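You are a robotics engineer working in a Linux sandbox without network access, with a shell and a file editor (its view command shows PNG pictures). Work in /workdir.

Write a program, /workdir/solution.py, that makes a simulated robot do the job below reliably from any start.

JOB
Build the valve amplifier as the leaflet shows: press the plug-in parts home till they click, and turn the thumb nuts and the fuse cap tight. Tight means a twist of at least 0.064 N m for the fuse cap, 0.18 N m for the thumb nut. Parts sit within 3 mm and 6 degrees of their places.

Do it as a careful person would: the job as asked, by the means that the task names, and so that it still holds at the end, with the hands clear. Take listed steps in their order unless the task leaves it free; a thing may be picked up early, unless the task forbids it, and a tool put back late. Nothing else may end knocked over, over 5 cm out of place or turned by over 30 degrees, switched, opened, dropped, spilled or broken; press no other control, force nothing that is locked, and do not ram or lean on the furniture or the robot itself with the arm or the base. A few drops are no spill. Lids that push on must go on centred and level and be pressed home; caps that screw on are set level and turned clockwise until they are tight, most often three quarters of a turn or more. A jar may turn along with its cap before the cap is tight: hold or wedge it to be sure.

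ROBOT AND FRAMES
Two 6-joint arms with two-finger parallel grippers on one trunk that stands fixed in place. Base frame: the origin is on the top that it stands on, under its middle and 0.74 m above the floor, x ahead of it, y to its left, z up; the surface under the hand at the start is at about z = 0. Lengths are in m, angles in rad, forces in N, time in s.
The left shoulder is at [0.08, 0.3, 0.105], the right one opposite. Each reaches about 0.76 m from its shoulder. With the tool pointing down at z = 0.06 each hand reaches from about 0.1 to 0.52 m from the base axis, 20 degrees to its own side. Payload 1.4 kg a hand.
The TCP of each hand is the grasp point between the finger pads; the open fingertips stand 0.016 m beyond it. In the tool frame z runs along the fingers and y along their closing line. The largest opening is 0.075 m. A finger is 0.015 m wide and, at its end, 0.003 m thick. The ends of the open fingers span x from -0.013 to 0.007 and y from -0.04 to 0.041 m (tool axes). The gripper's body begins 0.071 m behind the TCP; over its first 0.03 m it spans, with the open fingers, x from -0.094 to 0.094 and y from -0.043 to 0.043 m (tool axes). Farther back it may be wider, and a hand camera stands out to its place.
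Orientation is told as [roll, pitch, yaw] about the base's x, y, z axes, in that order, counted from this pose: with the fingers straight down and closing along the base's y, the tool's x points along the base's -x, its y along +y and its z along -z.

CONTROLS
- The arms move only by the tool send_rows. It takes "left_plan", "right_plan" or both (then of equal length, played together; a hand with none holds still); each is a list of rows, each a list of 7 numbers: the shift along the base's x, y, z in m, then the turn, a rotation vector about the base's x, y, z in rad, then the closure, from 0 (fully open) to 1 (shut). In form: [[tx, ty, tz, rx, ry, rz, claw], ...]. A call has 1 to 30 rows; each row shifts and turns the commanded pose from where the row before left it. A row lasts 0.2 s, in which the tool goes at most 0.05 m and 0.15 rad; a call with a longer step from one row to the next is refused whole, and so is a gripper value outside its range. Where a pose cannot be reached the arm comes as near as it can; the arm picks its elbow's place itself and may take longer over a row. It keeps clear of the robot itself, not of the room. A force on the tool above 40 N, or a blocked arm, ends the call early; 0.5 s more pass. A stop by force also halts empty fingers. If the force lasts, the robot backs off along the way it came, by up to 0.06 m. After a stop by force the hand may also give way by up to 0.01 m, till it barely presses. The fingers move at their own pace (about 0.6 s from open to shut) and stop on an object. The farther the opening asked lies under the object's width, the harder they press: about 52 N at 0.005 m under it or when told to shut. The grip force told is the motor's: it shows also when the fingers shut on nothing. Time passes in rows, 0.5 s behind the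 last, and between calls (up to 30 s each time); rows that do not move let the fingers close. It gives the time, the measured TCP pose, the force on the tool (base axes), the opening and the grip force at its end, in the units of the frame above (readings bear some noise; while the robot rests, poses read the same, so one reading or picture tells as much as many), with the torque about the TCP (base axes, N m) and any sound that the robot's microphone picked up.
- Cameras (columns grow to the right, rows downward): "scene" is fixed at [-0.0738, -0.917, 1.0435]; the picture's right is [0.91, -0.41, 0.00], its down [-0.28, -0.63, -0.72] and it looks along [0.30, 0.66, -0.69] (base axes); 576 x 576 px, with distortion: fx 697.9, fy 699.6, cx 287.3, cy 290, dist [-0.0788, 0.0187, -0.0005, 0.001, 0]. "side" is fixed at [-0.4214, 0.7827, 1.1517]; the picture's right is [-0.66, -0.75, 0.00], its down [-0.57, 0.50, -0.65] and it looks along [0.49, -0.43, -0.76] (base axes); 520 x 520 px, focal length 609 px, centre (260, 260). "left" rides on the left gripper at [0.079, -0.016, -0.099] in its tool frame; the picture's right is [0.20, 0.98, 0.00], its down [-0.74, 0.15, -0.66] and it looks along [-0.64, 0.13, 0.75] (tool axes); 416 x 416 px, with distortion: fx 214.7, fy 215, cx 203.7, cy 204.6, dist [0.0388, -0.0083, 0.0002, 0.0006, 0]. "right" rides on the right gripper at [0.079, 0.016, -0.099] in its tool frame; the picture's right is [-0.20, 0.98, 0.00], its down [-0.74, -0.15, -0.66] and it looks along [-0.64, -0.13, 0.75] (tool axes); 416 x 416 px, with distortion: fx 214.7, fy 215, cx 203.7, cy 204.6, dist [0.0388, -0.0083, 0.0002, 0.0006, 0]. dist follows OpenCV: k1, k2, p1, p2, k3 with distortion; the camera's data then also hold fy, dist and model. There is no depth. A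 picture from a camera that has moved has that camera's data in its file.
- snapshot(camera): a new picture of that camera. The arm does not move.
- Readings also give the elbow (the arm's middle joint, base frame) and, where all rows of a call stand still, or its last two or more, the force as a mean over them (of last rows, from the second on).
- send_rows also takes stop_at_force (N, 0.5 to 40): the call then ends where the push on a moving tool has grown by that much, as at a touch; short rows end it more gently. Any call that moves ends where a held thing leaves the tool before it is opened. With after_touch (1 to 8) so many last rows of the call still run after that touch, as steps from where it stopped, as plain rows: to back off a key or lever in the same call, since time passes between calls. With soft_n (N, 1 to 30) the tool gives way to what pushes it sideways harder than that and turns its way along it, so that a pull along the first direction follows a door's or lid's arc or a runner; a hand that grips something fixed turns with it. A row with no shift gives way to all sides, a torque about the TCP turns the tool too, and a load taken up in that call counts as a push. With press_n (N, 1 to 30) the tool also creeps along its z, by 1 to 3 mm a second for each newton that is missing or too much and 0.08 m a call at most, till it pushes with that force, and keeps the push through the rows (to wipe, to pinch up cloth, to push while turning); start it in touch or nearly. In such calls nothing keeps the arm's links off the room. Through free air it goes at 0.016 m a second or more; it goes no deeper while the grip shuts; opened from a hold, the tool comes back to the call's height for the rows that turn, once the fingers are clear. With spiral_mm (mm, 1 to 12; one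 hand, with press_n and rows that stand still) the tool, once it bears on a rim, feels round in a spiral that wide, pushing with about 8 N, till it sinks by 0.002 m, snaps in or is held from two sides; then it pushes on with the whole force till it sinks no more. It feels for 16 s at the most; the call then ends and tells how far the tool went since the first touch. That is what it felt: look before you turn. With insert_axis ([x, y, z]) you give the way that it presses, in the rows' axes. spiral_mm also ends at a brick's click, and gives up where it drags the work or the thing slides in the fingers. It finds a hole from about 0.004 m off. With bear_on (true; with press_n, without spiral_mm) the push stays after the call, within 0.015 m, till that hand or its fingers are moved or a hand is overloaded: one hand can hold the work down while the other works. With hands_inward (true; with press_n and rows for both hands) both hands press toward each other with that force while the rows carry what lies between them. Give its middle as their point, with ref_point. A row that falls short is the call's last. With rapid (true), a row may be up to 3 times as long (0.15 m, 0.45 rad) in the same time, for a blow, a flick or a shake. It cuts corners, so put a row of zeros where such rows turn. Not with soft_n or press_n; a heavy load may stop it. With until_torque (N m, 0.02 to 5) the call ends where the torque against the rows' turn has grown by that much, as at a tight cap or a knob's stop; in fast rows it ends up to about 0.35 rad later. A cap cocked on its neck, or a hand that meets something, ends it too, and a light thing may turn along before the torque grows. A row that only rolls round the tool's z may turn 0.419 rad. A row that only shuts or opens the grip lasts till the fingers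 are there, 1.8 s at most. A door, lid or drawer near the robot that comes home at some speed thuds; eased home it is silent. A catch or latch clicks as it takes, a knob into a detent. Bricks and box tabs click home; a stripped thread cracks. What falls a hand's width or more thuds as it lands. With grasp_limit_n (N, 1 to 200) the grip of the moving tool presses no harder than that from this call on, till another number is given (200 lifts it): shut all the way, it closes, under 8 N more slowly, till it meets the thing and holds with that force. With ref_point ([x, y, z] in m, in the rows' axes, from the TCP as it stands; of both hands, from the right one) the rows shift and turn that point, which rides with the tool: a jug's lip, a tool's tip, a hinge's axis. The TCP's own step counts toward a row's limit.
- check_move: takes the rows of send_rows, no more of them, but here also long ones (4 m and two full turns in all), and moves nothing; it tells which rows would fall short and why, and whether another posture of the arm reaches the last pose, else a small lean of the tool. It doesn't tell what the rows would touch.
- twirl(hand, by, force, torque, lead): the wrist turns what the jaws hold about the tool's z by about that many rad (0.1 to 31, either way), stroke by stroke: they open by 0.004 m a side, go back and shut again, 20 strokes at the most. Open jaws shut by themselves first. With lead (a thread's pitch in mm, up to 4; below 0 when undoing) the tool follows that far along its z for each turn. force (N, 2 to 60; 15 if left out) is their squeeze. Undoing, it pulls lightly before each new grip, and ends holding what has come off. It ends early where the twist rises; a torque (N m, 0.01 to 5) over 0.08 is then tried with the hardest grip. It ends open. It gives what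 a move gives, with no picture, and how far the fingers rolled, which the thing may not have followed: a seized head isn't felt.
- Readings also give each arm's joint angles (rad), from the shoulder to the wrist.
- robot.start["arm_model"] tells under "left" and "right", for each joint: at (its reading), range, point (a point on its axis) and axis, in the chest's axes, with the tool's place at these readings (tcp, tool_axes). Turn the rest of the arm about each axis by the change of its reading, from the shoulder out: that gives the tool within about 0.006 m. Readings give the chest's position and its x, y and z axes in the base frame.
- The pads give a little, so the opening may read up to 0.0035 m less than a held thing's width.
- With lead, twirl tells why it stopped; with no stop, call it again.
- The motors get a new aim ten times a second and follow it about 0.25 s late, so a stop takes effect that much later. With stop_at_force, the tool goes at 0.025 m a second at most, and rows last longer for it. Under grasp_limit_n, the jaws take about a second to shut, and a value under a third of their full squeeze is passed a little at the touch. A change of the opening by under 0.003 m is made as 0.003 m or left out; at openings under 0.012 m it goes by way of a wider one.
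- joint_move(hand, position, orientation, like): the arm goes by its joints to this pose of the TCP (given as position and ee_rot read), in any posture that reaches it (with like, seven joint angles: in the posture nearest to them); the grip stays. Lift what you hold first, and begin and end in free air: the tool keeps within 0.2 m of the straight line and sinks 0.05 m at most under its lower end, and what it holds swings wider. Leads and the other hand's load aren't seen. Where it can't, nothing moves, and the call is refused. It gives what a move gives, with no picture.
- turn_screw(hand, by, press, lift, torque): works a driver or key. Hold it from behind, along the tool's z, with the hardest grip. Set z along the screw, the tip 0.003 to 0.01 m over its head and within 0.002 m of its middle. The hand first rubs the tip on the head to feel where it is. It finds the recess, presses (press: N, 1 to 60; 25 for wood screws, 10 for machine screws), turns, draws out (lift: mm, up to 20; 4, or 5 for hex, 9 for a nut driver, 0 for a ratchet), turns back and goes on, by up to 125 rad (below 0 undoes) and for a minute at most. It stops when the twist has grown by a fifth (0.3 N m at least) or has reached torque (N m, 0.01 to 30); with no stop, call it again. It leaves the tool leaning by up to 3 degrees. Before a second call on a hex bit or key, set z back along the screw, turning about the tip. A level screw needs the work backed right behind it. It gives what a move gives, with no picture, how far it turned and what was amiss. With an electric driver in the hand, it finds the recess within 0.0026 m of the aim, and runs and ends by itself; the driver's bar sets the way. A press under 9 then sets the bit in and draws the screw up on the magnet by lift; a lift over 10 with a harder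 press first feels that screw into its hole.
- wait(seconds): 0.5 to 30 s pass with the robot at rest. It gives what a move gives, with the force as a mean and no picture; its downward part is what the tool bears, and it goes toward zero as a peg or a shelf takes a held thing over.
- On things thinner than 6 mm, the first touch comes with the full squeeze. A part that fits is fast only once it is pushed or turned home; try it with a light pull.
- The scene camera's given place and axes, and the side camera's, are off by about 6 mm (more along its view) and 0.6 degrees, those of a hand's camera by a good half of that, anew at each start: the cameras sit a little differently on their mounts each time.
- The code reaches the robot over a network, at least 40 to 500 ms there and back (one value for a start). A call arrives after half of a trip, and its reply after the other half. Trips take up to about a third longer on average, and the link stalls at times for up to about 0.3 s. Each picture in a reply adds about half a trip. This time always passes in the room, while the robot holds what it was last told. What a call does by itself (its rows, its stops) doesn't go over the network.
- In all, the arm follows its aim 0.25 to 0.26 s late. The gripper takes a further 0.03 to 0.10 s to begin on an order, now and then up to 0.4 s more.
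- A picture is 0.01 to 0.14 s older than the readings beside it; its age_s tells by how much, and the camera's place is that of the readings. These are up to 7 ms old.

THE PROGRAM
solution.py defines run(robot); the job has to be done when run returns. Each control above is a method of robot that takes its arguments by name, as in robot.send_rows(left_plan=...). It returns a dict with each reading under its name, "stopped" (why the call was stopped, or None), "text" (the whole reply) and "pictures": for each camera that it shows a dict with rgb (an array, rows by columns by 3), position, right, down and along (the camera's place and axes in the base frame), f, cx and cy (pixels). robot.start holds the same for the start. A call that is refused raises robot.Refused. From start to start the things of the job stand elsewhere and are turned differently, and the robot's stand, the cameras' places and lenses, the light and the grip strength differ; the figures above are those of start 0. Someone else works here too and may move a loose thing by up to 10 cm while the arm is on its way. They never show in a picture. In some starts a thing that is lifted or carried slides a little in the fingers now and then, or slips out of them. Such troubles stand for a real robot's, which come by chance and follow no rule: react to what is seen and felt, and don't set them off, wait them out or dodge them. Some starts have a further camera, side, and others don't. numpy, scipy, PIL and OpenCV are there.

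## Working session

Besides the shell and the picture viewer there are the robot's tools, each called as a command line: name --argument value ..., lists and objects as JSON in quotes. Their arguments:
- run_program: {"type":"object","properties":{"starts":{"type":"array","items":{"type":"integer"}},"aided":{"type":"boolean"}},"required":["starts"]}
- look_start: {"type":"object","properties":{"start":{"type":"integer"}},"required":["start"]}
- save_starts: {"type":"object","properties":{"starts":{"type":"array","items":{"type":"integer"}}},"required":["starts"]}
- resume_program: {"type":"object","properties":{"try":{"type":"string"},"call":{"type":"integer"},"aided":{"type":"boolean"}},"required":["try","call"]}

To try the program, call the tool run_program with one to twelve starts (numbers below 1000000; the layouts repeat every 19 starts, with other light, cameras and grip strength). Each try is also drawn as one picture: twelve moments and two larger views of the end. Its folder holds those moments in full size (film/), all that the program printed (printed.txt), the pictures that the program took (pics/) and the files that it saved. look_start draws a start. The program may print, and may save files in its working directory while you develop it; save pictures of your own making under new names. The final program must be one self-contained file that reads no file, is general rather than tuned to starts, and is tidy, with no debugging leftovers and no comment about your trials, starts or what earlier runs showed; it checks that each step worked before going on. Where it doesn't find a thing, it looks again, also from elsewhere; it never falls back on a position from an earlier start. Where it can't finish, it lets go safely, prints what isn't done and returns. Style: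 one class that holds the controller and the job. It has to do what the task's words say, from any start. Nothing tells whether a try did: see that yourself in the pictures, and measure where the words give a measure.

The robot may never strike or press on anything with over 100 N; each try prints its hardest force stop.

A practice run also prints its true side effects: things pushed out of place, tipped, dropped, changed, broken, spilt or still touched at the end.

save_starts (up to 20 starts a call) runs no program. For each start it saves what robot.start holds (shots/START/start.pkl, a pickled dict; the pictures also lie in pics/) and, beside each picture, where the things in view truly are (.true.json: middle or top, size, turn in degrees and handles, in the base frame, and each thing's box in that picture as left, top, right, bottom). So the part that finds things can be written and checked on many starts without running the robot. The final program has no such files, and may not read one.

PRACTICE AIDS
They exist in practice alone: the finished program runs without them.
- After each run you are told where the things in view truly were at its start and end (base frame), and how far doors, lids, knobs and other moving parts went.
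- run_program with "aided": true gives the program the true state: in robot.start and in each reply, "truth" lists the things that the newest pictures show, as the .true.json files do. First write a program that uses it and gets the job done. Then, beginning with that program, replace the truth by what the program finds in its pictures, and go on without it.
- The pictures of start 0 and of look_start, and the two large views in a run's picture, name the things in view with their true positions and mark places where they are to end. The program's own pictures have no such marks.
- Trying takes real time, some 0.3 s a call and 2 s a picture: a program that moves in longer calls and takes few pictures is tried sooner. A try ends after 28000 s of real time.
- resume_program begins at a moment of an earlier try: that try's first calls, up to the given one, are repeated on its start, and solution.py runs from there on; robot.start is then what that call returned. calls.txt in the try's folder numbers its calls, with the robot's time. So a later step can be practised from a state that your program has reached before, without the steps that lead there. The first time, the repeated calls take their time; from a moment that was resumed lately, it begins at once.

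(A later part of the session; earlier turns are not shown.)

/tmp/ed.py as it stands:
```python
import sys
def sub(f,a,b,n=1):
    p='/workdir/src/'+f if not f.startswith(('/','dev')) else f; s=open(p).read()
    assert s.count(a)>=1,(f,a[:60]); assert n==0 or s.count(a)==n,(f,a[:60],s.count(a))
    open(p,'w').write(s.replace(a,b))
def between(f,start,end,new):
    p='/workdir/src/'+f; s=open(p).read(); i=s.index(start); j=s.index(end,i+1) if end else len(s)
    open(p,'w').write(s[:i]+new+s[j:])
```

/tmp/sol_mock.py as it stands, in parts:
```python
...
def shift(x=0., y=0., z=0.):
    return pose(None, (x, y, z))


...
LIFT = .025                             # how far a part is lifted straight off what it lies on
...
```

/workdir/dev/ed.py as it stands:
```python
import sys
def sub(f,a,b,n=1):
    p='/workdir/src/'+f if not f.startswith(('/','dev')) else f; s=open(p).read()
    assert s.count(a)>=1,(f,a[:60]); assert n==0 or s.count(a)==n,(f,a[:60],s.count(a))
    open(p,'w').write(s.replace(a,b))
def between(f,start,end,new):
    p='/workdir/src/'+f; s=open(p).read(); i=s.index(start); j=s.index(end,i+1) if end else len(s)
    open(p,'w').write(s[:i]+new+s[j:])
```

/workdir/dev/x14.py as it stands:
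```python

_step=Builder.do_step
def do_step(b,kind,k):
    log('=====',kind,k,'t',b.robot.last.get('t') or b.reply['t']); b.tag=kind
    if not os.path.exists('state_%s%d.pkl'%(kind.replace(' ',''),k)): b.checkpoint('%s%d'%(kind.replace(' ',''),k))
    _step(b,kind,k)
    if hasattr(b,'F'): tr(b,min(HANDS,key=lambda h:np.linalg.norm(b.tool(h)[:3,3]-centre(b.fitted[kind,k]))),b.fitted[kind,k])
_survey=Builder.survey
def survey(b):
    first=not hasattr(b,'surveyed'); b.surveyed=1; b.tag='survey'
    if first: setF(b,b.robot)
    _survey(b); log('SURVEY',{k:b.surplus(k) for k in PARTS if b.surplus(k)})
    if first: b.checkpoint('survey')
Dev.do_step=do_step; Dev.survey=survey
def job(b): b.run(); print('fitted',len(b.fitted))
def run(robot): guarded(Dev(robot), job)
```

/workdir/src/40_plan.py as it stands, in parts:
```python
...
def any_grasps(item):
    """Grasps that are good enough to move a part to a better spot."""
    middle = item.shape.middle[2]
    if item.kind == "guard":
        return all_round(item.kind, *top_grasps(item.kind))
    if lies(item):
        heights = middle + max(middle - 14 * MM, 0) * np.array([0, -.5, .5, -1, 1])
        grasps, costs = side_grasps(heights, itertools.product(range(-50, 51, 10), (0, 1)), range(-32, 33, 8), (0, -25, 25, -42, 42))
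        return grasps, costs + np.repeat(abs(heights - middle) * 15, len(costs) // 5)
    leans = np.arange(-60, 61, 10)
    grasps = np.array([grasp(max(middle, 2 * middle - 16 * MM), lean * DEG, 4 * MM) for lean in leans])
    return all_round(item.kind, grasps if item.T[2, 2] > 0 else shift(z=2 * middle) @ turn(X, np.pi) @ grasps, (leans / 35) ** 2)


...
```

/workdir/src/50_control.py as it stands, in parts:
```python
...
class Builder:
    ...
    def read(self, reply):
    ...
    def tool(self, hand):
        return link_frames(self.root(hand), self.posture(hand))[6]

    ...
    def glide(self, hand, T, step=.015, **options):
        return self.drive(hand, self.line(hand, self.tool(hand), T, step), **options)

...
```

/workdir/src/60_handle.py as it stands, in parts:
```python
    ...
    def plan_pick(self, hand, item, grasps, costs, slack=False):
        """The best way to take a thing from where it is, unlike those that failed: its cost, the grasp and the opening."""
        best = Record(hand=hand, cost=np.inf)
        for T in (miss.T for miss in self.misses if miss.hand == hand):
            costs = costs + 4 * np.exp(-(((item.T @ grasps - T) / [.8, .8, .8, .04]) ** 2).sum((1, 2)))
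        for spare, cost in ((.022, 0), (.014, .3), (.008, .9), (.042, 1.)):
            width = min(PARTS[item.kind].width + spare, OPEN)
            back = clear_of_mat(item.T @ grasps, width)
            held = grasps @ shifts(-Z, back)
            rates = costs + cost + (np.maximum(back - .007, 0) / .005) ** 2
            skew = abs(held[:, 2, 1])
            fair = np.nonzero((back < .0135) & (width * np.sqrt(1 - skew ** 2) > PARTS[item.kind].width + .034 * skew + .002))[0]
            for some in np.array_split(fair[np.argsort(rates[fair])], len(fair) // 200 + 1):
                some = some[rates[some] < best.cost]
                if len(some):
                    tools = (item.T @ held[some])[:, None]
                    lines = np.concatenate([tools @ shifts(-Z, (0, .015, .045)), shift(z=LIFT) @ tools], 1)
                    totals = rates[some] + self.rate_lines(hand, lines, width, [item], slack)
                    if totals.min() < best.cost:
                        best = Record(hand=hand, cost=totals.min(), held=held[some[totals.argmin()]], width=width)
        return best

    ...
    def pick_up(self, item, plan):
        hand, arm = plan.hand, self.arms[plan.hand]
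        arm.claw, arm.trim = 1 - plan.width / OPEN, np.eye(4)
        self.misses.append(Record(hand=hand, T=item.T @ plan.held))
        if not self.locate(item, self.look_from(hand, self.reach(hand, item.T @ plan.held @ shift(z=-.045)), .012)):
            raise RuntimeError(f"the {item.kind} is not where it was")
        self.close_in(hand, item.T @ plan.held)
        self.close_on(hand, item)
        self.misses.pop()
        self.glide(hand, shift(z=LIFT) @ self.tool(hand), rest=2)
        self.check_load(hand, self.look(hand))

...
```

```bash
cd /workdir; cat src/30_vision* src/35_find*
```

```text
# ---------------------------------------------------------------- seeing


def lens_of(picture):
    f = np.array([picture["f"], picture.get("fy", picture["f"])], float)
    return Record(f=f, c=np.array([picture["cx"], picture["cy"]], float),
                  dist=np.array(picture.get("dist", [0] * 5), float))


def given_pose(picture):
    u, _, v = np.linalg.svd(np.array([picture["right"], picture["down"], picture["along"]], float).T)
    return pose(u @ v, picture["position"])


def project(lens, points):
    """Pixels of points in the camera's frame."""
    n = np.clip(points[..., :2] / np.maximum(points[..., 2:], 1e-3), -1.5, 1.5)
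    x, y, r2 = n[..., 0], n[..., 1], (n * n).sum(-1)
    k1, k2, p1, p2, k3 = lens.dist
    g = 1 + r2 * (k1 + r2 * (k2 + r2 * k3))
    return np.stack([x * g + 2 * p1 * x * y + p2 * (r2 + 2 * x * x),
                     y * g + p1 * (r2 + 2 * y * y) + 2 * p2 * x * y], -1) * lens.f + lens.c


def rays(lens, pixels):
    """Directions in the camera's frame, with z = 1."""
    K = np.array([[lens.f[0], 0, lens.c[0]], [0, lens.f[1], lens.c[1]], [0, 0, 1]])
    flat = cv2.undistortPoints(np.asarray(pixels, float).reshape(-1, 1, 2), K, lens.dist).reshape(-1, 2)
    return np.c_[flat, np.ones(len(flat))]


def sample(image, pixels):
    pixels = pixels.astype(np.float32)
    return cv2.remap(image, pixels[..., 0], pixels[..., 1], cv2.INTER_LINEAR, borderMode=cv2.BORDER_CONSTANT)


def free_of(lens, size, centres, radii):
    """Mask of the pixels that none of these balls, given in the camera's frame, hides."""
    steps = np.arange(size // 4) * 4 + 1.5
    directions = unit(rays(lens, np.stack(np.meshgrid(steps, steps), -1))).astype(np.float32)
    distance = np.linalg.norm(centres, axis=1)
    ahead = (distance > 1.6 * radii) & (centres[:, 2] > 0)
    limit = np.sqrt(1 - (radii[ahead] / distance[ahead]) ** 2).astype(np.float32)
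    hidden = (directions @ unit(centres[ahead]).T.astype(np.float32) > limit).any(1)
    mask = cv2.resize((~hidden).reshape(len(steps), -1).astype(np.float32), (size, size)) > .7
    return cv2.erode(mask.astype(np.uint8), np.ones((5, 5)), borderValue=0)


def seen_at(view, points):
    """Pixels of points, and whether they lie in the open part of the picture."""
    local = apply(inverse(view.T), points)
    pixels = project(view.lens, local)
    index = np.clip(pixels + .5, 0, len(view.mask) - 1).astype(int)
    return pixels, (local[..., 2] > .02) & (view.mask[index[..., 1], index[..., 0]] > 0)


def cast_shape(form, origin, d):
    """Where rays first meet a shape, and its colour there; all in the shape's frame."""
    d = np.where(abs(d) < 1e-9, 1e-9, d)
    x, y, inner, outer, z0, z1 = form.tubes.T
    ox, oy, dz = origin[0] - x, origin[1] - y, d[:, 2:]
    a = d[:, :1] ** 2 + d[:, 1:2] ** 2
    nearest = -(ox * d[:, :1] + oy * d[:, 1:2]) / a
    miss = ox * ox + oy * oy - a * nearest ** 2
    end = (np.where(dz < 0, z1, z0) - origin[2]) / dz
    r2 = miss + a * (end - nearest) ** 2
    ends, walls = np.where((r2 < outer ** 2) & (r2 >= inner ** 2), end, np.inf), np.inf
    for r, way in ((outer, -1), (inner, 1)):
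        t = nearest + way * np.sqrt(np.maximum(r * r - miss, 0) / a)
        z = origin[2] + t * dz
        walls = np.minimum(walls, np.where((miss < r * r) & (z > z0) & (z < z1), t, np.inf))
    t = (form.boxes - origin) / d[:, None, None]
    enter = t.min(2)
    first = np.where(enter.max(2) < t.max(2).min(2), enter.max(2), np.inf)
    flat = enter.argmax(2) == 2
    hits = np.hstack([ends, np.where(flat, first, np.inf), walls, np.where(flat, np.inf, first)])
    hits[hits <= 0] = np.inf
    return hits.min(1), np.vstack([form.colours[:, 0], form.colours[:, 1]])[hits.argmin(1)]


def cast(things, origin, d):
    """Depth and colour that rays meet among these things on the mat."""
    depth = np.where(d[:, 2] < 0, -origin[2] / np.minimum(d[:, 2], -1e-9), 9.)
    colour = np.tile(np.array(COLOURS["mat"][0], float), (len(d), 1))
    for item in things:
        to = centre(item) - origin
        near = np.nonzero(to @ to - np.maximum(unit(d) @ to, 0) ** 2 < item.shape.half @ item.shape.half)[0]
        if len(near):
            t, tint = cast_shape(item.shape, apply(inverse(item.T), origin), d[near] @ item.T[:3, :3])
            closer = t < depth[near]
            depth[near[closer]], colour[near[closer]] = t[closer], tint[closer]
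    return depth, colour


def edges_of(form, eye):
    """Points on a shape's rims, corners and outlines as seen from eye, and their directions."""
    points, directions = [], []

    def line(a, b):
        count = max(int(np.linalg.norm(b - a) / form.spacing), 1)
        points.append(a + np.outer((np.arange(count) + .5) / count, b - a))
        directions.append(np.tile(unit(b - a), (count, 1)))

    for x, y, inner, outer, z0, z1 in form.tubes:
        for r in (inner, outer) if inner else (outer,):
            a = np.linspace(0, 2 * np.pi, max(int(2 * np.pi * r / form.spacing), 8), endpoint=False)
            for z in (z0, z1):
                points.append(np.c_[x + r * np.cos(a), y + r * np.sin(a), z + 0 * a])
                directions.append(np.c_[-np.sin(a), np.cos(a), 0 * a])
        away = max(math.hypot(eye[0] - x, eye[1] - y), outer)
        for s in BOTH:
            a = math.atan2(eye[1] - y, eye[0] - x) + s * math.acos(outer / away)
            line(*[np.array([x + outer * math.cos(a), y + outer * math.sin(a), z]) for z in (z0, z1)])
    for box in form.boxes:
        for axis, corner in itertools.product(range(3), itertools.product((0, 1), repeat=3)):
            if corner[axis] == 0 and (corner[2] or box[1, 2] - box[0, 2] > MM):
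                a = box[corner, (0, 1, 2)]
                line(a, a + (box[1] - box[0]) * np.eye(3)[axis])
    return np.vstack(points), np.vstack(directions)


def expected_edges(view, item, others):
    """The edges of a thing that should show in a view, with the step in colour across each."""
    eye = view.T[:3, 3]
    points, directions = edges_of(item.shape, apply(inverse(item.T), eye))
    pixels, shown = seen_at(view, apply(item.T, points))
    points, directions, pixels = points[shown], directions[shown], pixels[shown]
    if not len(points):
        return None
    to_camera = inverse(view.T) @ item.T
    run = unit(project(view.lens, apply(to_camera, points + directions * 1e-4)) - pixels)
    across = np.c_[-run[:, 1], run[:, 0]]
    d = rays(view.lens, [pixels - across, pixels, pixels + across]) @ view.T[:3, :3].T
    depth, colour = cast([item] + others, eye, d)
    step = colour.reshape(3, -1, 3)[2] - colour.reshape(3, -1, 3)[0]
    keep = (depth.reshape(3, -1)[1] > apply(to_camera, points)[:, 2] - 1.5 * MM) & (np.linalg.norm(step, axis=1) > 25)
    return Record(points=points[keep], pixels=pixels[keep], across=across[keep], step=step[keep]) if keep.any() else None


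def find_edges(view, edges, reach):
    """For each expected edge, the best match within reach pixels across it, and its weight."""
    s = np.arange(-reach - 1, reach + 1.01, .5)
    profile = sample(view.image, edges.pixels[:, None] + s[:, None] * edges.across[:, None])
    change, s = profile[:, 2:] - profile[:, :-2], s[1:-1]
    g = np.einsum("nsk,nk->ns", change, unit(edges.step))
    g -= .5 * np.sqrt(np.maximum((change ** 2).sum(2) - g * g, 0))
    peak = (g[:, 1:-1] >= g[:, 2:]) & (g[:, 1:-1] > g[:, :-2])
    enough = .35 * np.linalg.norm(edges.step, axis=1)[:, None]
    score = np.where(peak, np.minimum(g[:, 1:-1], enough) * np.exp(-.5 * (s[1:-1] / reach) ** 2), 0)
    best, row = score.argmax(1) + 1, np.arange(len(g))
    before, at, after = g[row, best - 1], g[row, best], g[row, best + 1]
    offset = s[best] + .25 * (before - after) / np.minimum(before - 2 * at + after, -1e-6)
    found = score.max(1) > 2.5
    return edges.pixels + np.where(found, offset, 0)[:, None] * edges.across, np.clip(at / 12, 0, 1) * found


def fit_edges(item, views, others, pivot, spread, reaches=(6, 4, 2, 2)):
    """Lays a thing's edges on those in the views. It may turn and shift by about spread in the frame pivot.

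    Gives the thing's pose, that motion, what the edges tell about it, their number and the share that fits.
    """
    seat, motion = inverse(pivot) @ item.T, np.eye(4)
    prior = 1 / np.square(np.maximum(spread, 1e-7))
    told, share, count = np.zeros((6, 6)), 0, 0
    for reach in reaches:
        moved = Record(shape=item.shape, T=pivot @ motion @ seat)
        matches = [(view, edges, *find_edges(view, edges, reach)) for view in views
                   for edges in [expected_edges(view, moved, others)] if edges]
        for _ in range(3 if matches else 0):
            slopes, errors, weights = [], [], []
            for view, edges, pixels, weight in matches:
                to_camera = inverse(view.T) @ pivot
                points = apply(motion @ seat, edges.points)
                local = apply(to_camera, points)
                g = edges.across * view.lens.f / local[:, 2:]
                g = np.c_[g, -(g * local[:, :2]).sum(1) / local[:, 2]] @ to_camera[:3, :3]
                slopes.append(np.c_[np.cross(points, g), g])
                errors.append(((pixels - project(view.lens, local)) * edges.across).sum(1))
                weights.append(weight)
            J, e, w = np.vstack(slopes), np.concatenate(errors), np.concatenate(weights)
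            share, count = ((w > 0) & (abs(e) < .8)).mean(), len(e)
            w = w / (1 + (4 * e / reach) ** 2)
            told = J.T @ (J * w[:, None])
            motion = from_twist(np.linalg.solve(told + np.diag(prior), J.T @ (w * e) - prior * to_twist(motion))) @ motion
    return Record(T=pivot @ motion @ seat, motion=motion, told=told, share=share, count=count)


def search_edges(view, item, others, pivot, covariance, random):
    """A pose at which a thing's edges roughly meet the picture, among turns and shifts in the frame pivot."""
    T = item.T
    for blur in (5, 3.5, 2.5, 1.5):
        edges = expected_edges(view, Record(shape=item.shape, T=T), others)
        if not edges:
            break
        some = random.permutation(len(edges.points))[:300]
        points, across, step = apply(inverse(pivot) @ T, edges.points[some]), edges.across[some], edges.step[some]
        tries = random.multivariate_normal(np.zeros(6), covariance, 1200)
        moved = points @ Rotation.from_rotvec(tries[:, :3]).as_matrix().transpose(0, 2, 1) + tries[:, None, 3:]
        pixels = project(view.lens, apply(inverse(view.T) @ pivot, moved))
        smooth = cv2.GaussianBlur(view.image, (0, 0), blur)
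        change = sample(smooth, pixels + blur * across) - sample(smooth, pixels - blur * across)
        strength = np.clip((change * step).sum(-1) / (step * step).sum(-1), -.4, .4) * sample(view.mask, pixels)
        best = tries[np.argsort(-strength.mean(1))[:30]]
        T = pivot @ from_twist(best[:8].mean(0)) @ inverse(pivot) @ T
        covariance = np.cov(best.T)
    return T


def plane_grid(low, high, cell, z):
    """Points of a level grid; rows run along y and columns along x."""
    x, y = np.meshgrid(np.arange(low[0], high[0], cell), np.arange(low[1], high[1], cell))
    return np.stack([x, y, z + 0 * x], -1)


def chassis_guesses(view):
    """Likely poses of the chassis in a view from afar, by its pale plate, red rim and black transformer."""
    def features(rgb):
        level = np.log(rgb + 12.)
        return np.stack([level.mean(-1), 2 * (level[..., 0] - level[..., 1]), level[..., 1] - level[..., 2]], -1)

    cell, half = 5 * MM, 44
    grid = plane_grid((-.1, -.65), (.75, .65), cell, PLATE * MM)
    pixels, shown = seen_at(view, grid)
    top = features(sample(view.image, pixels)).astype(np.float32)
    top = np.where(shown[..., None], np.clip(top - np.median(top[shown], 0), -1, 1), 0).astype(np.float32)
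    patch = plane_grid((-half * cell,) * 2, ((half + .5) * cell,) * 2, cell, 0).reshape(-1, 3)
    eye = view.T[:3, 3] - (.32, 0, 0)
    found = []
    for yaw in np.arange(0, 360, 5) * DEG:
        _, colour = cast([thing("chassis", turn(Z, yaw))], eye, patch + PLATE * MM * Z - eye)
        model = (features(colour) - features(np.array(COLOURS["mat"][0]))).reshape(2 * half + 1, -1, 3)
        model = np.clip(model, -1, 1).astype(np.float32)
        score = cv2.matchTemplate(top, model - model.mean((0, 1)), cv2.TM_CCORR_NORMED)
        row, column = np.unravel_index(score.argmax(), score.shape)
        found.append((score.max(), *grid[row + half, column + half, :2], yaw))
    return [planar(*item[1:]) for item in sorted(found, reverse=True)[:4]]



# ---------------------------------------------------------------- telling things by their colours


def tints(rgb):
    """Brightness, redness against green, and greenness against blue, all on a log scale."""
    level = np.log(np.asarray(rgb, np.float32) + 12)
    return np.stack([level.mean(-1), level[..., 0] - level[..., 1], level[..., 1] - level[..., 2]], -1)


MAT = tints(COLOURS["mat"][0])


def mat_tint(image, mask, before):
    """The mat's tint in this picture, or the one from before where too little of it shows."""
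    values = tints(image[::4, ::4][mask[::4, ::4] > 0])
    values = values[(abs(values - MAT) < [.7, .2, .18]).all(1) & (values[:, 1:].sum(1) < -.05)]
    return np.median(values, 0) if len(values) > 300 else before


def tints_at(view, pixels):
    """Tints in a view, as they differ from the mat's; the glare on brass counts as brass."""
    rgb = sample(view.image, pixels)
    glare = (rgb[..., 1] > 200) & ((rgb[..., 2] < .8 * rgb[..., 1]) | (rgb[..., 0] > 235))
    return np.where(glare[..., None], tints(COLOURS["gold"][0]) - MAT, tints(rgb) - view.mat)


def warmth(tint):
    return tint[..., 1] + tint[..., 2]


def unlike_mat(tint):
    return abs(warmth(tint) - .04) > .18


def misfit(tint, colour):
    """How unlikely a surface of this colour is to show this tint."""
    usual = tints(colour) - MAT
    spread = np.float32([.35, .06, .07]) + np.float32([0, .15, .12]) * abs(usual)
    return np.log1p((((tint - usual) / spread) ** 2).sum(-1) / 3) + np.log(spread).sum(-1) / 3


def clarity(eyes, depth, spots):
    """How well things on these spots can be made out from these places, at these depths in the picture."""
    to = eyes - spots
    steep = to[..., 2] / np.linalg.norm(to, axis=-1)
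    return np.minimum((.24 / np.maximum(depth, .1)) ** 2, 1) * np.minimum((steep / .75) ** 4, 1)


def clarity_in(view, spots):
    return seen_at(view, spots)[1] * clarity(view.T[:3, 3], apply(inverse(view.T), spots)[..., 2], spots)


def without(view, things):
    """The view with these things masked out."""
    size = len(view.mask)
    steps = np.arange(size // 4) * 4 + 1.5
    d = rays(view.lens, np.stack(np.meshgrid(steps, steps), -1)) @ view.T[:3, :3].T
    bare = (cast(things, view.T[:3, 3], d)[1] == COLOURS["mat"][0]).all(1).reshape(len(steps), -1)
    bare = cv2.resize(cv2.erode(bare.astype(np.uint8), np.ones((3, 3))), (size, size), interpolation=cv2.INTER_NEAREST)
    return Record(**{**vars(view), "mask": view.mask * bare})


def votes(views, grid, test):
    """By how much the views agree (1) or deny (-1) that the tint at each point passes a test; 0 where none sees it."""
    yes, total = 0, .02
    for view in views:
        weight = clarity_in(view, grid)
        yes, total = yes + weight * (2 * test(tints_at(view, seen_at(view, grid)[0])) - 1), total + weight
    return (yes / total).astype(np.float32)


def best_rectangle(values, grid, size, yaws):
    """Where a rectangle covers the highest values with the lowest round it: how well it does, and its pose."""
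    cell = grid[0, 1, 0] - grid[0, 0, 0]
    half = int((np.hypot(*size) / 2 + .02) / cell)
    values = cv2.copyMakeBorder(values, *[half] * 4, cv2.BORDER_CONSTANT)
    patch = plane_grid((-half * cell,) * 2, ((half + .5) * cell,) * 2, cell, 0)
    found = []
    for yaw in yaws:
        beyond = (abs(apply(turn(Z, -yaw), patch)[..., :2]) - np.array(size) / 2).max(-1)
        model = (beyond < 0) / (beyond < 0).sum() - (abs(beyond - .008) < .008) / (abs(beyond - .008) < .008).sum()
        score = cv2.matchTemplate(values, model.astype(np.float32), cv2.TM_CCORR) / 2
        found.append((score.max(), *grid.reshape(-1, 3)[score.argmax(), :2], yaw))
    return max(found)[0], planar(*max(found)[1:])


def match_colours(item, views, others, reach=0., swing=0., fine=90):
    """Slides a thing by up to reach, and turns it by up to swing, to where the views show its colours best.

    Gives that pose, the area (mm2) by which it explains them better than the other things do alone,
    how much of that area falls on each mm2, and how much of it is in sight.
    """
    middle, radius = centre(item), np.linalg.norm(item.shape.half)
    steps = np.linspace(-reach, reach, 5) if reach else [0]
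    motions = np.array([planar(x, y, yaw) for x in steps for y in steps for yaw in (np.linspace(-swing, swing, 3) if swing else [0])])
    motions = pose(None, middle) @ motions @ pose(None, -middle)
    gains, area, seen, total = np.zeros(len(motions)), 1e-9, 0., 1e-9
    for view in views:
        eye = view.T[:3, 3]
        step = np.sqrt(np.prod(np.sort(item.shape.half)[1:]) / fine)
        plane = plane_grid((-1.1 * radius,) * 2, (1.1 * radius,) * 2, step, 0).reshape(-1, 3)
        d = apply(along(middle - eye, middle), plane) - eye
        depth, colour = cast([item], eye, d)
        d, depth, colour = (values[(colour != COLOURS["mat"][0]).any(1)] for values in (d, depth, colour))
        behind, background = cast(others, eye, d)
        pixels, shown = seen_at(view, (eye + d * depth[:, None]) @ motions[:, :3, :3].transpose(0, 2, 1) + motions[:, None, :3, 3])
        shown &= depth < behind + .01
        if shown.any():
            tint = tints_at(view, pixels)
            weight = clarity(eye, apply(inverse(view.T), middle)[2], middle) + .02
            gains += weight * (step / MM) ** 2 * (shown * (misfit(tint, background) - misfit(tint, colour))).sum(1)
            area += weight * (step / MM) ** 2 * shown.sum(1)
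            seen, total = max(seen, shown.mean(1).max()), total + weight
    best = gains.argmax()
    return Record(T=motions[best] @ item.T, gain=gains[best] / total, density=(gains / area)[best], seen=seen)


def blobs(odd, grid):
    """The patches inside the grid that are marked as odd, the largest first: each with its own piece of the grid."""
    count, labels = cv2.connectedComponents(cv2.morphologyEx(odd.astype(np.uint8), cv2.MORPH_OPEN, np.ones((3, 3))))
    found = []
    for label in range(1, count):
        x, y, width, height = cv2.boundingRect((labels == label).astype(np.uint8))
        piece = np.s_[max(y - 5, 0):y + height + 5, max(x - 5, 0):x + width + 5]
        area = (labels == label).sum() * (grid[0, 1, 0] - grid[0, 0, 0]) ** 2
        if area > 2e-4 and 0 < x < odd.shape[1] - width and 0 < y < odd.shape[0] - height:
            found.append(Record(grid=grid[piece], cells=labels[piece] == label, area=area))
    return sorted(found, key=lambda blob: -blob.area)


def resting_poses(kind, blob):
    """A round part on a blob, where there is room for it: standing, on its head, and lying either way."""
    radius, _, middle = SHAPES[kind].half
    values, poses = blob.cells.astype(np.float32), []
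    score, T = best_rectangle(values, blob.grid, (1.7 * radius,) * 2, [0])
    if score > .17:
        poses += [T, T @ shift(z=2 * middle) @ turn(X, np.pi)]
    score, T = best_rectangle(values, blob.grid, (2 * middle, 2 * radius), np.arange(0, 180, 10) * DEG)
    if score > .17:
        poses += [along(way * T[:3, 0], T[:3, 3] + radius * Z, Z) @ shift(z=-middle) for way in BOTH]
    return poses


def best_views(views, at, count=3):
    return sorted(views, key=lambda view: -clarity_in(view, at + .02 * np.array([X, Y, -X, -Y])).sum())[:count]


def refine(item, views, others, reaches=(.004, .0012)):
    """Moves a thing to where its colours match best, and gives the match."""
    for reach in reaches:
        match = match_colours(item, views, others, reach, 20 * reach * lies(item))
        item.T = match.T
    return match


def identify(blob, kinds, views, others):
    """The part, in its pose, that best explains what the views show at a blob, with its rivals of other kinds; or None."""
    views, solids, rough, fine = best_views(views, blob.grid[blob.cells].mean(0)), solids_of(others), [], []
    for kind in kinds:
        for T in resting_poses(kind, blob):
            item = thing(kind, T)
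            odds = 1 if (lies(item) if item.shape.half[2] > .022 else T[2, 2] > .5) else .8
            match = match_colours(item, views, others, .007, .15 * lies(item), 25)
            rough.append((match.gain * odds, odds, thing(kind, match.T)))
    for _, odds, item in sorted(rough, key=lambda entry: -entry[0])[:5]:
        match, balls = refine(item, views, others), balls_of(item)
        if match.density > .75 and match.seen > .6 and match.gain > 400:
            overlaps = gap_to_solids(apply(item.T, balls[:, :3]), balls[:, 3], solids).min() < -.005
            item.gain, item.density = match.gain * odds * (1 - .2 * overlaps), match.density
            fine.append(item)
    fine.sort(key=lambda item: -item.gain)
    if fine:
        fine[0].rivals = fine[1:]
        return fine[0]
    return None


def turned_round(item):
    """A lying part with its ends exchanged."""
    return thing(item.kind, pose(None, centre(item)) @ turn(Z, np.pi) @ pose(None, -centre(item)) @ item.T)


def top_look(kind, view, T):
    """How much the end of a valve or can, from which T's z points out, looks like its top: no pins, or a lid."""
    if kind == "can":
        a, r = np.meshgrid(np.arange(24) * np.pi / 12, np.array([1, 2.5, 4, 7.5, 9, 10]) * MM)
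        face = tints_at(view, seen_at(view, apply(T, np.stack([r * np.cos(a), r * np.sin(a), 0 * a], -1)))[0])
        hole, lid = np.median(face.reshape(2, -1, 3), 1)
        return lid[0] - (hole[0] + warmth(lid)) / 2
    T = along(T[:3, 2], T[:3, 3], view.T[:3, 3] - T[:3, 3])
    strip = plane_grid((-8 * MM, -12 * MM), (8 * MM, 0), MM / 2, 0)[..., [2, 0, 1]]
    level = tints(sample(view.image, seen_at(view, apply(T, strip))[0]))[..., 0]
    lengthwise, crosswise = (abs(v[4:] - 2 * v[2:-2] + v[:-4]).mean() + 1e-4 for v in (level, level.T))
    return math.log(lengthwise / crosswise)


def ends_of(item):
    """The foot and the top of a round part, as poses whose z points out of it."""
    return item.T @ turn(X, np.pi), item.T @ shift(z=2 * item.shape.middle[2])


def right_way_round(item, views, others):
    """How strongly views of its foot and of its top say that a lying part points as noted; negative for the other way."""
    if item.kind in ("can", "input valve", "output valve"):
        foot, top = (top_look(item.kind, view, T) for view, T in zip(views, ends_of(item)))
        return top - foot
    gains = [refine(either, views, others).gain for either in (item, turned_round(item))]
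    return 3 * (gains[0] - gains[1]) / max(*gains, 500)


def table_middle(view):
    """The y of the table's middle, by the mat's colour in a view from afar."""
    grid = plane_grid((TABLE[0, 0], -1.05), (TABLE[1, 0], 1.05), .01, 0)
    pixels, shown = seen_at(view, grid)
    rows = (shown * (.8 - unlike_mat(tints_at(view, pixels)))).sum(1)
    return grid[np.convolve(rows, np.ones(round(200 * TABLE[1, 1])), "valid").argmax(), 0, 1] + TABLE[1, 1]
```

```bash
cd /workdir; python3 - <<'E'
exec(open('/workdir/dev/ed.py').read())
sub('40_plan.py','leans = np.arange(-60, 61, 10)','leans = np.arange(-60, 61, 5)')
E
./build.sh dev/xlib.py dev/x14.py; D=1 timeout 500 dev/m1.sh 14 11 | cut -c1-400
```

```text
2299 solution.py
11 681s cpu 25 RR(input valve inf)(input valve 6.2)
14 673s cpu 23 RRR(knob inf)
```

```bash
cd /workdir; cat dev/m1.py; cat /tmp/k6.py; cat dev/m3.py
```

```text
# offline planning over layouts with the stand-in: m1.py layouts...
__name__='x'; exec(open('/workdir/dev/mock.py').read())
def fake(b):
    b.locate=lambda item,view:True; b.check_load=lambda h,v:0; b.sight=lambda h:0; b.look=lambda c:0; b.survey=b.search=lambda *a:0
    def inspect(it): it.known_end=True
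    b.inspect=inspect
    def feel_in(h,P): b.glide(h,b.aim_at(h,shift(z=PARTS[b.arms[h].load.kind].entry-.005)@P)); return True
    def slide_down(h,P): b.glide(h,b.aim_at(h,shift(z=PARTS[b.arms[h].load.kind].rest)@P)); return b.height(h)
    old=b.travel
    def travel(h,goal,margin=.012,**kw):
        try: old(h,goal,margin,**kw)
        except RuntimeError:
            if os.environ.get('D'):
                a=b.arms[h]; W=max(a.width,OPEN*(1-a.claw)); print('   TRAVEL',h,margin,a.load and a.load.kind)
                for q in (b.posture(h),goal):
                    g=b.gaps(h,[q],b.surroundings(),W,b.load_balls(a.load,a.grip),b.other_balls(h))[0]; k=g.argmin(); c,r=b.balls(h,q,W,b.load_balls(a.load,a.grip))
                    d=[(round(gap_to_solids(c[k+3][None],r[k+3],solids_of([t]))[0]*1e3),t.kind) for t in b.things if t is not a.load]
                    print('     q',q.round(2).tolist(),'jm %.2f'%joint_margin(q-a.model.zero),'tcp',mm(link_frames(b.root(h),q)[6]),'gap %.1f'%(g.min()*1e3),'ball',k+3,c[k+3]*1e3,min(d))
            raise
    b.travel=travel
    b.feel_in=lambda h,P,s: slide_down(h,P)>0
for L in map(int,sys.argv[1:]):
    m=Mock(); b=Dev(m); m.b=b; b.restore(f'/workdir/dev/states/{L}.pkl'); b.things.append(thing('bases',np.eye(4))); sync(m,b); fake(b); notes=[]; b.note=lambda *a:notes.append(a); t0=time.time(); out=[]
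    for kind,k in STEPS:
        P=b.chassis.T@shift(*PARTS[kind].places[k]); notes.clear(); s=''
        try:
            h=b.fetch(kind,P); it=b.arms[h].load; b.insert(h,P)
            if PARTS[kind].fix=='screw': p=b.plan_strokes(it,P); s=' %s%d@%d'%(p.hand[0],5*len(p.tools),round(math.asin(p.lean[2,0])/DEG))
        except RuntimeError as e:
            import traceback; s=' !!'+str(e)+str([f.name for f in traceback.extract_tb(e.__traceback__)][1:]); b.checkpoint(f'fail_{L}_{kind[:3]}{k}')
            for a in b.arms.values():
                if a.load: b.forget([a.load]); a.load=None
            b.things.append(thing(kind,shift(z=PARTS[kind].seat)@P)); b.things[-1].fitted=True
            for hh in HANDS: m.q[hh]=m.cmd[hh]=PARKED[hh].copy(); m.w[hh]=OPEN; b.arms[hh].claw=0; b.read(m.out()); b.arms[hh].aim=b.arms[hh].motor
        f=notes[0][2]; best=min(f.values(),key=lambda x:x[1]); r=[n[2] for n in notes if n[0]=='route']; rl=[n[2] for n in notes if n[0] in('relay','spot')]; br=[n[2] for n in notes if n[0]=='bring']
        if rl: out.append('R'*sum(n[0]=='spot' for n in notes)+''.join('~%d'%n[2][2] for n in notes if n[0]=='spot' and n[2][2])+''.join('_%d'%(n[2]*1e3) for n in notes if n[0]=='spare' and n[2]<.04)+''.join('(%s %s)'%(n[1],n[2][1]) for n in notes if n[0]=='relay' and n[2][1]>5))
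        if best[1]>2.5 or '!!' in s or (s and int(s[2:].split('@')[0])<100) or (r and r[-1][1]>4) or (br and br[0]>2): out.append(f" {kind}{k} fit{best[1]} route{r[-1][1] if r else ''} bring{br}{s};")
    print(L,'%.0fs'%m.t,'cpu %.0f'%(time.time()-t0),''.join(out).replace('np.float64','').replace("'",''),flush=True)
exec(open('/workdir/dev/m3.py').read().split('for a in sys.argv')[0])
m=Mock(); b=Dev(m); m.b=b; b.restore(f'/tmp/mock/state_fail_14_kno1.pkl'); sync(m,b); kind='knob'; it=b.loose(kind)[0]; print(centre(it)*1e3)
opts=list(itertools.product(range(-60,61,5),(0,-12,12,-24,24),(.004,.008)))
G0=np.array([shift(z=.0096)@turn(X,r*DEG)@grasp(0,l*DEG,d) for l,r,d in opts]); G=(turns(60)[:,None]@G0).reshape(-1,4,4)
for h in HANDS:
    W=.035; back=clear_of_mat(it.T@G,W); tools=(it.T@G@shifts(-Z,back))[:,None]; lines=np.concatenate([tools@shifts(-Z,(0,.015,.045)),shift(z=LIFT)@tools],1)
    q=b.reach(h,lines); jm=joint_margin(q-b.arms[h].model.zero).min(1); ok=np.nonzero((jm>0)&(back<.0135))[0]; links=[p[:18] for p in b.other_balls(h,PARKED)]
    g=np.concatenate([b.gaps(h,q[s],b.surroundings([it]),W,other=links,floor=-.006).min((1,2)) for s in np.array_split(ok,30) if len(s)])
    for i in np.argsort(-g)[:6]: k=ok[i]; print(h,'%.1f'%(g[i]*1e3),opts[k%len(opts)],k//len(opts)*6,'back %.1f'%(back[k]*1e3),'jm %.2f'%jm[k],q[k,0].round(2).tolist(),why(b,h,q[k],W,[it],links))
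# why can a part not be picked: m3.py layout:kind:k ...
__name__='x'; exec(open('/workdir/dev/mock.py').read())
def why(b,h,qq,W,skip,links):
    g=b.gaps(h,qq,b.surroundings(skip),W,other=links,floor=-.006); l,j=np.unravel_index(g.argmin(),g.shape); c,r=b.balls(h,qq[l],W); c=c[j+3]; r0=r[j+3]; C,R=b.balls(h,qq[l],W)
    d=[(round(gap_to_solids(c[None],r0,solids_of([t]))[0]*1e3,1),t.kind) for t in b.things if not any(t is s for s in skip)]+[(round((np.linalg.norm(links[0]-c,axis=1)-links[1]-r0).min()*1e3,1),'other'),(round((c[2]-r0)*1e3,1),'floor')]
    if j+3>=18: d.append((round((np.linalg.norm(C[:12]-c,axis=1)-R[:12]-r0).min()*1e3-8,1),'own'))
    return 'line %d ball %d %s'%(l,j+3,str(sorted(d)[:2]).replace('np.float64',''))
for a in sys.argv[1:]:
    L,kind,k=a.split(':'); m=Mock(); b=Dev(m); m.b=b; b.restore(f'/tmp/mock/state_fail_{L}_{kind[:3]}{k}.pkl'); sync(m,b)
    print(a,'chassis',mm(b.chassis.T),'room',mm(b.room.T),'aside',[b.clearance(h,[ASIDE[h]],b.surroundings())*1e3 for h in HANDS])
    b.parked={h:(ASIDE if b.is_clear(h,[ASIDE[h]],.03) else PARKED)[h] for h in HANDS}
    P=b.chassis.T@shift(*PARTS[kind].places[int(k)]); G,c=top_grasps(kind); tools=(P@spins(kind)[:,None]@G).reshape(-1,4,4); spec=PARTS[kind]
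    for h in HANDS:
        links=[p[:18] for p in b.other_balls(h,PARKED)]; lines=shifts(Z,np.linspace(spec.seat, max(spec.over + .014, spec.seat + clearing(kind)), 5))@tools[:,None]; q=b.reach(h,lines); jm=joint_margin(q-b.arms[h].model.zero).min(1); q=q[jm>.04]
        if len(q): g=b.gaps(h,q,b.surroundings(),spec.width+.012,other=links,floor=-.006).min((1,2)); print('  place',mm(P),h,'gap %.1f'%(g.max()*1e3),why(b,h,q[g.argmax()],spec.width+.012,[],links))
    for it in b.loose(kind):
        print(' at',centre(it)*1e3,'axis',it.T[:3,2].round(2).tolist(),sorted((round(gap_to_solids(centre(it)[None],0,solids_of([t]),1.)[0]*1e3),t.kind) for t in b.things if t is not it)[:3])
        G,c=any_grasps(it)
        for h in HANDS:
            W=PARTS[kind].width+.008; back=clear_of_mat(it.T@G,W); tools=(it.T@G@shifts(-Z,back))[:,None]; lines=np.concatenate([tools@shifts(-Z,(0,.015,.045)),shift(z=LIFT)@tools],1)
            q=b.reach(h,lines); jm=joint_margin(q-b.arms[h].model.zero).min(1); ok=(jm>0)&(back<.0135)
            if not ok.any(): print('  ',h,'unreachable',jm.max().round(2)); continue
            links=[p[:18] for p in b.other_balls(h,b.parked)]
            g=b.gaps(h,q[ok],b.surroundings([it]),W,other=links,floor=-.006).min(1); i=g.min(1).argmax()
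            print('  ',h,'n',ok.sum(),'best gap %.1f'%(g[i].min()*1e3),'jm %.2f'%jm[ok][i],'q',q[ok][i,0].round(2).tolist(),'y_z %.2f'%G[ok][i][2,1],why(b,h,q[ok][i],W,[it],links))
```

```bash
cd /workdir; python3 - <<'E'
exec(open('/workdir/dev/ed.py').read())
sub('60_handle.py','best = Record(hand=hand, cost=np.inf)\n        for T in','best, lift = Record(hand=hand, cost=np.inf), LIFT / (1 + slack)\n        for T in')
sub('60_handle.py','shift(z=LIFT) @ tools], 1)','shift(z=lift) @ tools], 1)')
sub('60_handle.py','held=held[some[totals.argmin()]], width=width)','held=held[some[totals.argmin()]], width=width, lift=lift)')
sub('60_handle.py','self.glide(hand, shift(z=LIFT) @ self.tool(hand), rest=2)','self.glide(hand, shift(z=plan.lift) @ self.tool(hand), rest=2)')
E
./build.sh dev/xlib.py dev/x14.py; D=1 timeout 500 dev/m1.sh 14 11 | cut -c1-400; sed -i 's/(.004,.008))/(.004,))/' /tmp/k6.py; python3 /tmp/k6.py 2>&1 | cut -c1-200
```

```text
2299 solution.py
11 681s cpu 25 RR(input valve inf)(input valve 6.0)
14 677s cpu 24 RRR(knob inf)
[ 152.6 -318.6    9.6]
left -6.1 (-40, -12, 0.004) 276 back 9.2 jm 0.29 [-1.36, 1.02, 0.84, 0.58, -0.24, -0.06] line 3 ball 104 [((-6.1), 'other'), ((50.0), 'bases')]
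left -6.8 (-30, -24, 0.004) 300 back 13.3 jm 0.12 [-1.34, 1.08, 0.71, 0.72, -0.2, -0.48] line 0 ball 61 [((-6.8), 'chassis'), ((14.6), 'knob')]
left -7.4 (-45, -12, 0.004) 276 back 9.5 jm 0.56 [-1.36, 0.92, 1.08, 0.36, -0.23, -0.08] line 0 ball 72 [((-7.4), 'chassis'), ((33.2), 'knob')]
left -8.0 (-45, -12, 0.004) 270 back 9.5 jm 0.49 [-1.34, 0.95, 1.02, 0.41, -0.32, 0.01] line 0 ball 72 [((-8.0), 'chassis'), ((27.5), 'knob')]
left -8.3 (-40, -12, 0.004) 270 back 9.2 jm 0.18 [-1.35, 1.07, 0.75, 0.65, -0.31, 0.04] line 0 ball 67 [((-8.3), 'chassis'), ((21.7), 'knob')]
left -8.4 (-30, -24, 0.004) 306 back 13.3 jm 0.24 [-1.36, 1.03, 0.81, 0.65, -0.13, -0.57] line 3 ball 105 [((-8.4), 'other'), ((50.0), 'bases')]
right -1.2 (35, 0, 0.004) 264 back 4.1 jm 0.23 [-1.08, 0.06, 2.54, 1.07, 0.32, 0.51] line 3 ball 105 [((-5.2), 'own'), ((29.4), 'bases')]
right -2.1 (15, -24, 0.004) 234 back 12.0 jm 0.11 [-0.93, -0.11, 2.52, 1.21, 0.13, 1.3] line 0 ball 67 [((-2.1), 'chassis'), ((25.1), 'knob')]
right -2.7 (35, -12, 0.004) 258 back 8.9 jm 0.17 [-1.05, 0.11, 2.49, 1.14, 0.25, 0.73] line 0 ball 72 [((-2.7), 'chassis'), ((28.2), 'knob')]
right -3.3 (-30, 24, 0.004) 48 back 13.3 jm 0.05 [-0.75, -0.19, 2.51, 1.25, 0.51, -1.59] line 0 ball 101 [((-3.3), 'guard'), ((10.4), 'knob')]
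right -3.6 (30, -12, 0.004) 258 back 8.7 jm 0.18 [-0.99, 0.02, 2.51, 1.13, 0.22, 0.79] line 0 ball 71 [((-3.6), 'chassis'), ((37.8), 'floor')]
right -3.7 (25, -12, 0.004) 258 back 8.4 jm 0.19 [-0.93, -0.06, 2.52, 1.13, 0.19, 0.85] line 0 ball 67 [((-3.7), 'chassis'), ((16.3), 'knob')]
```

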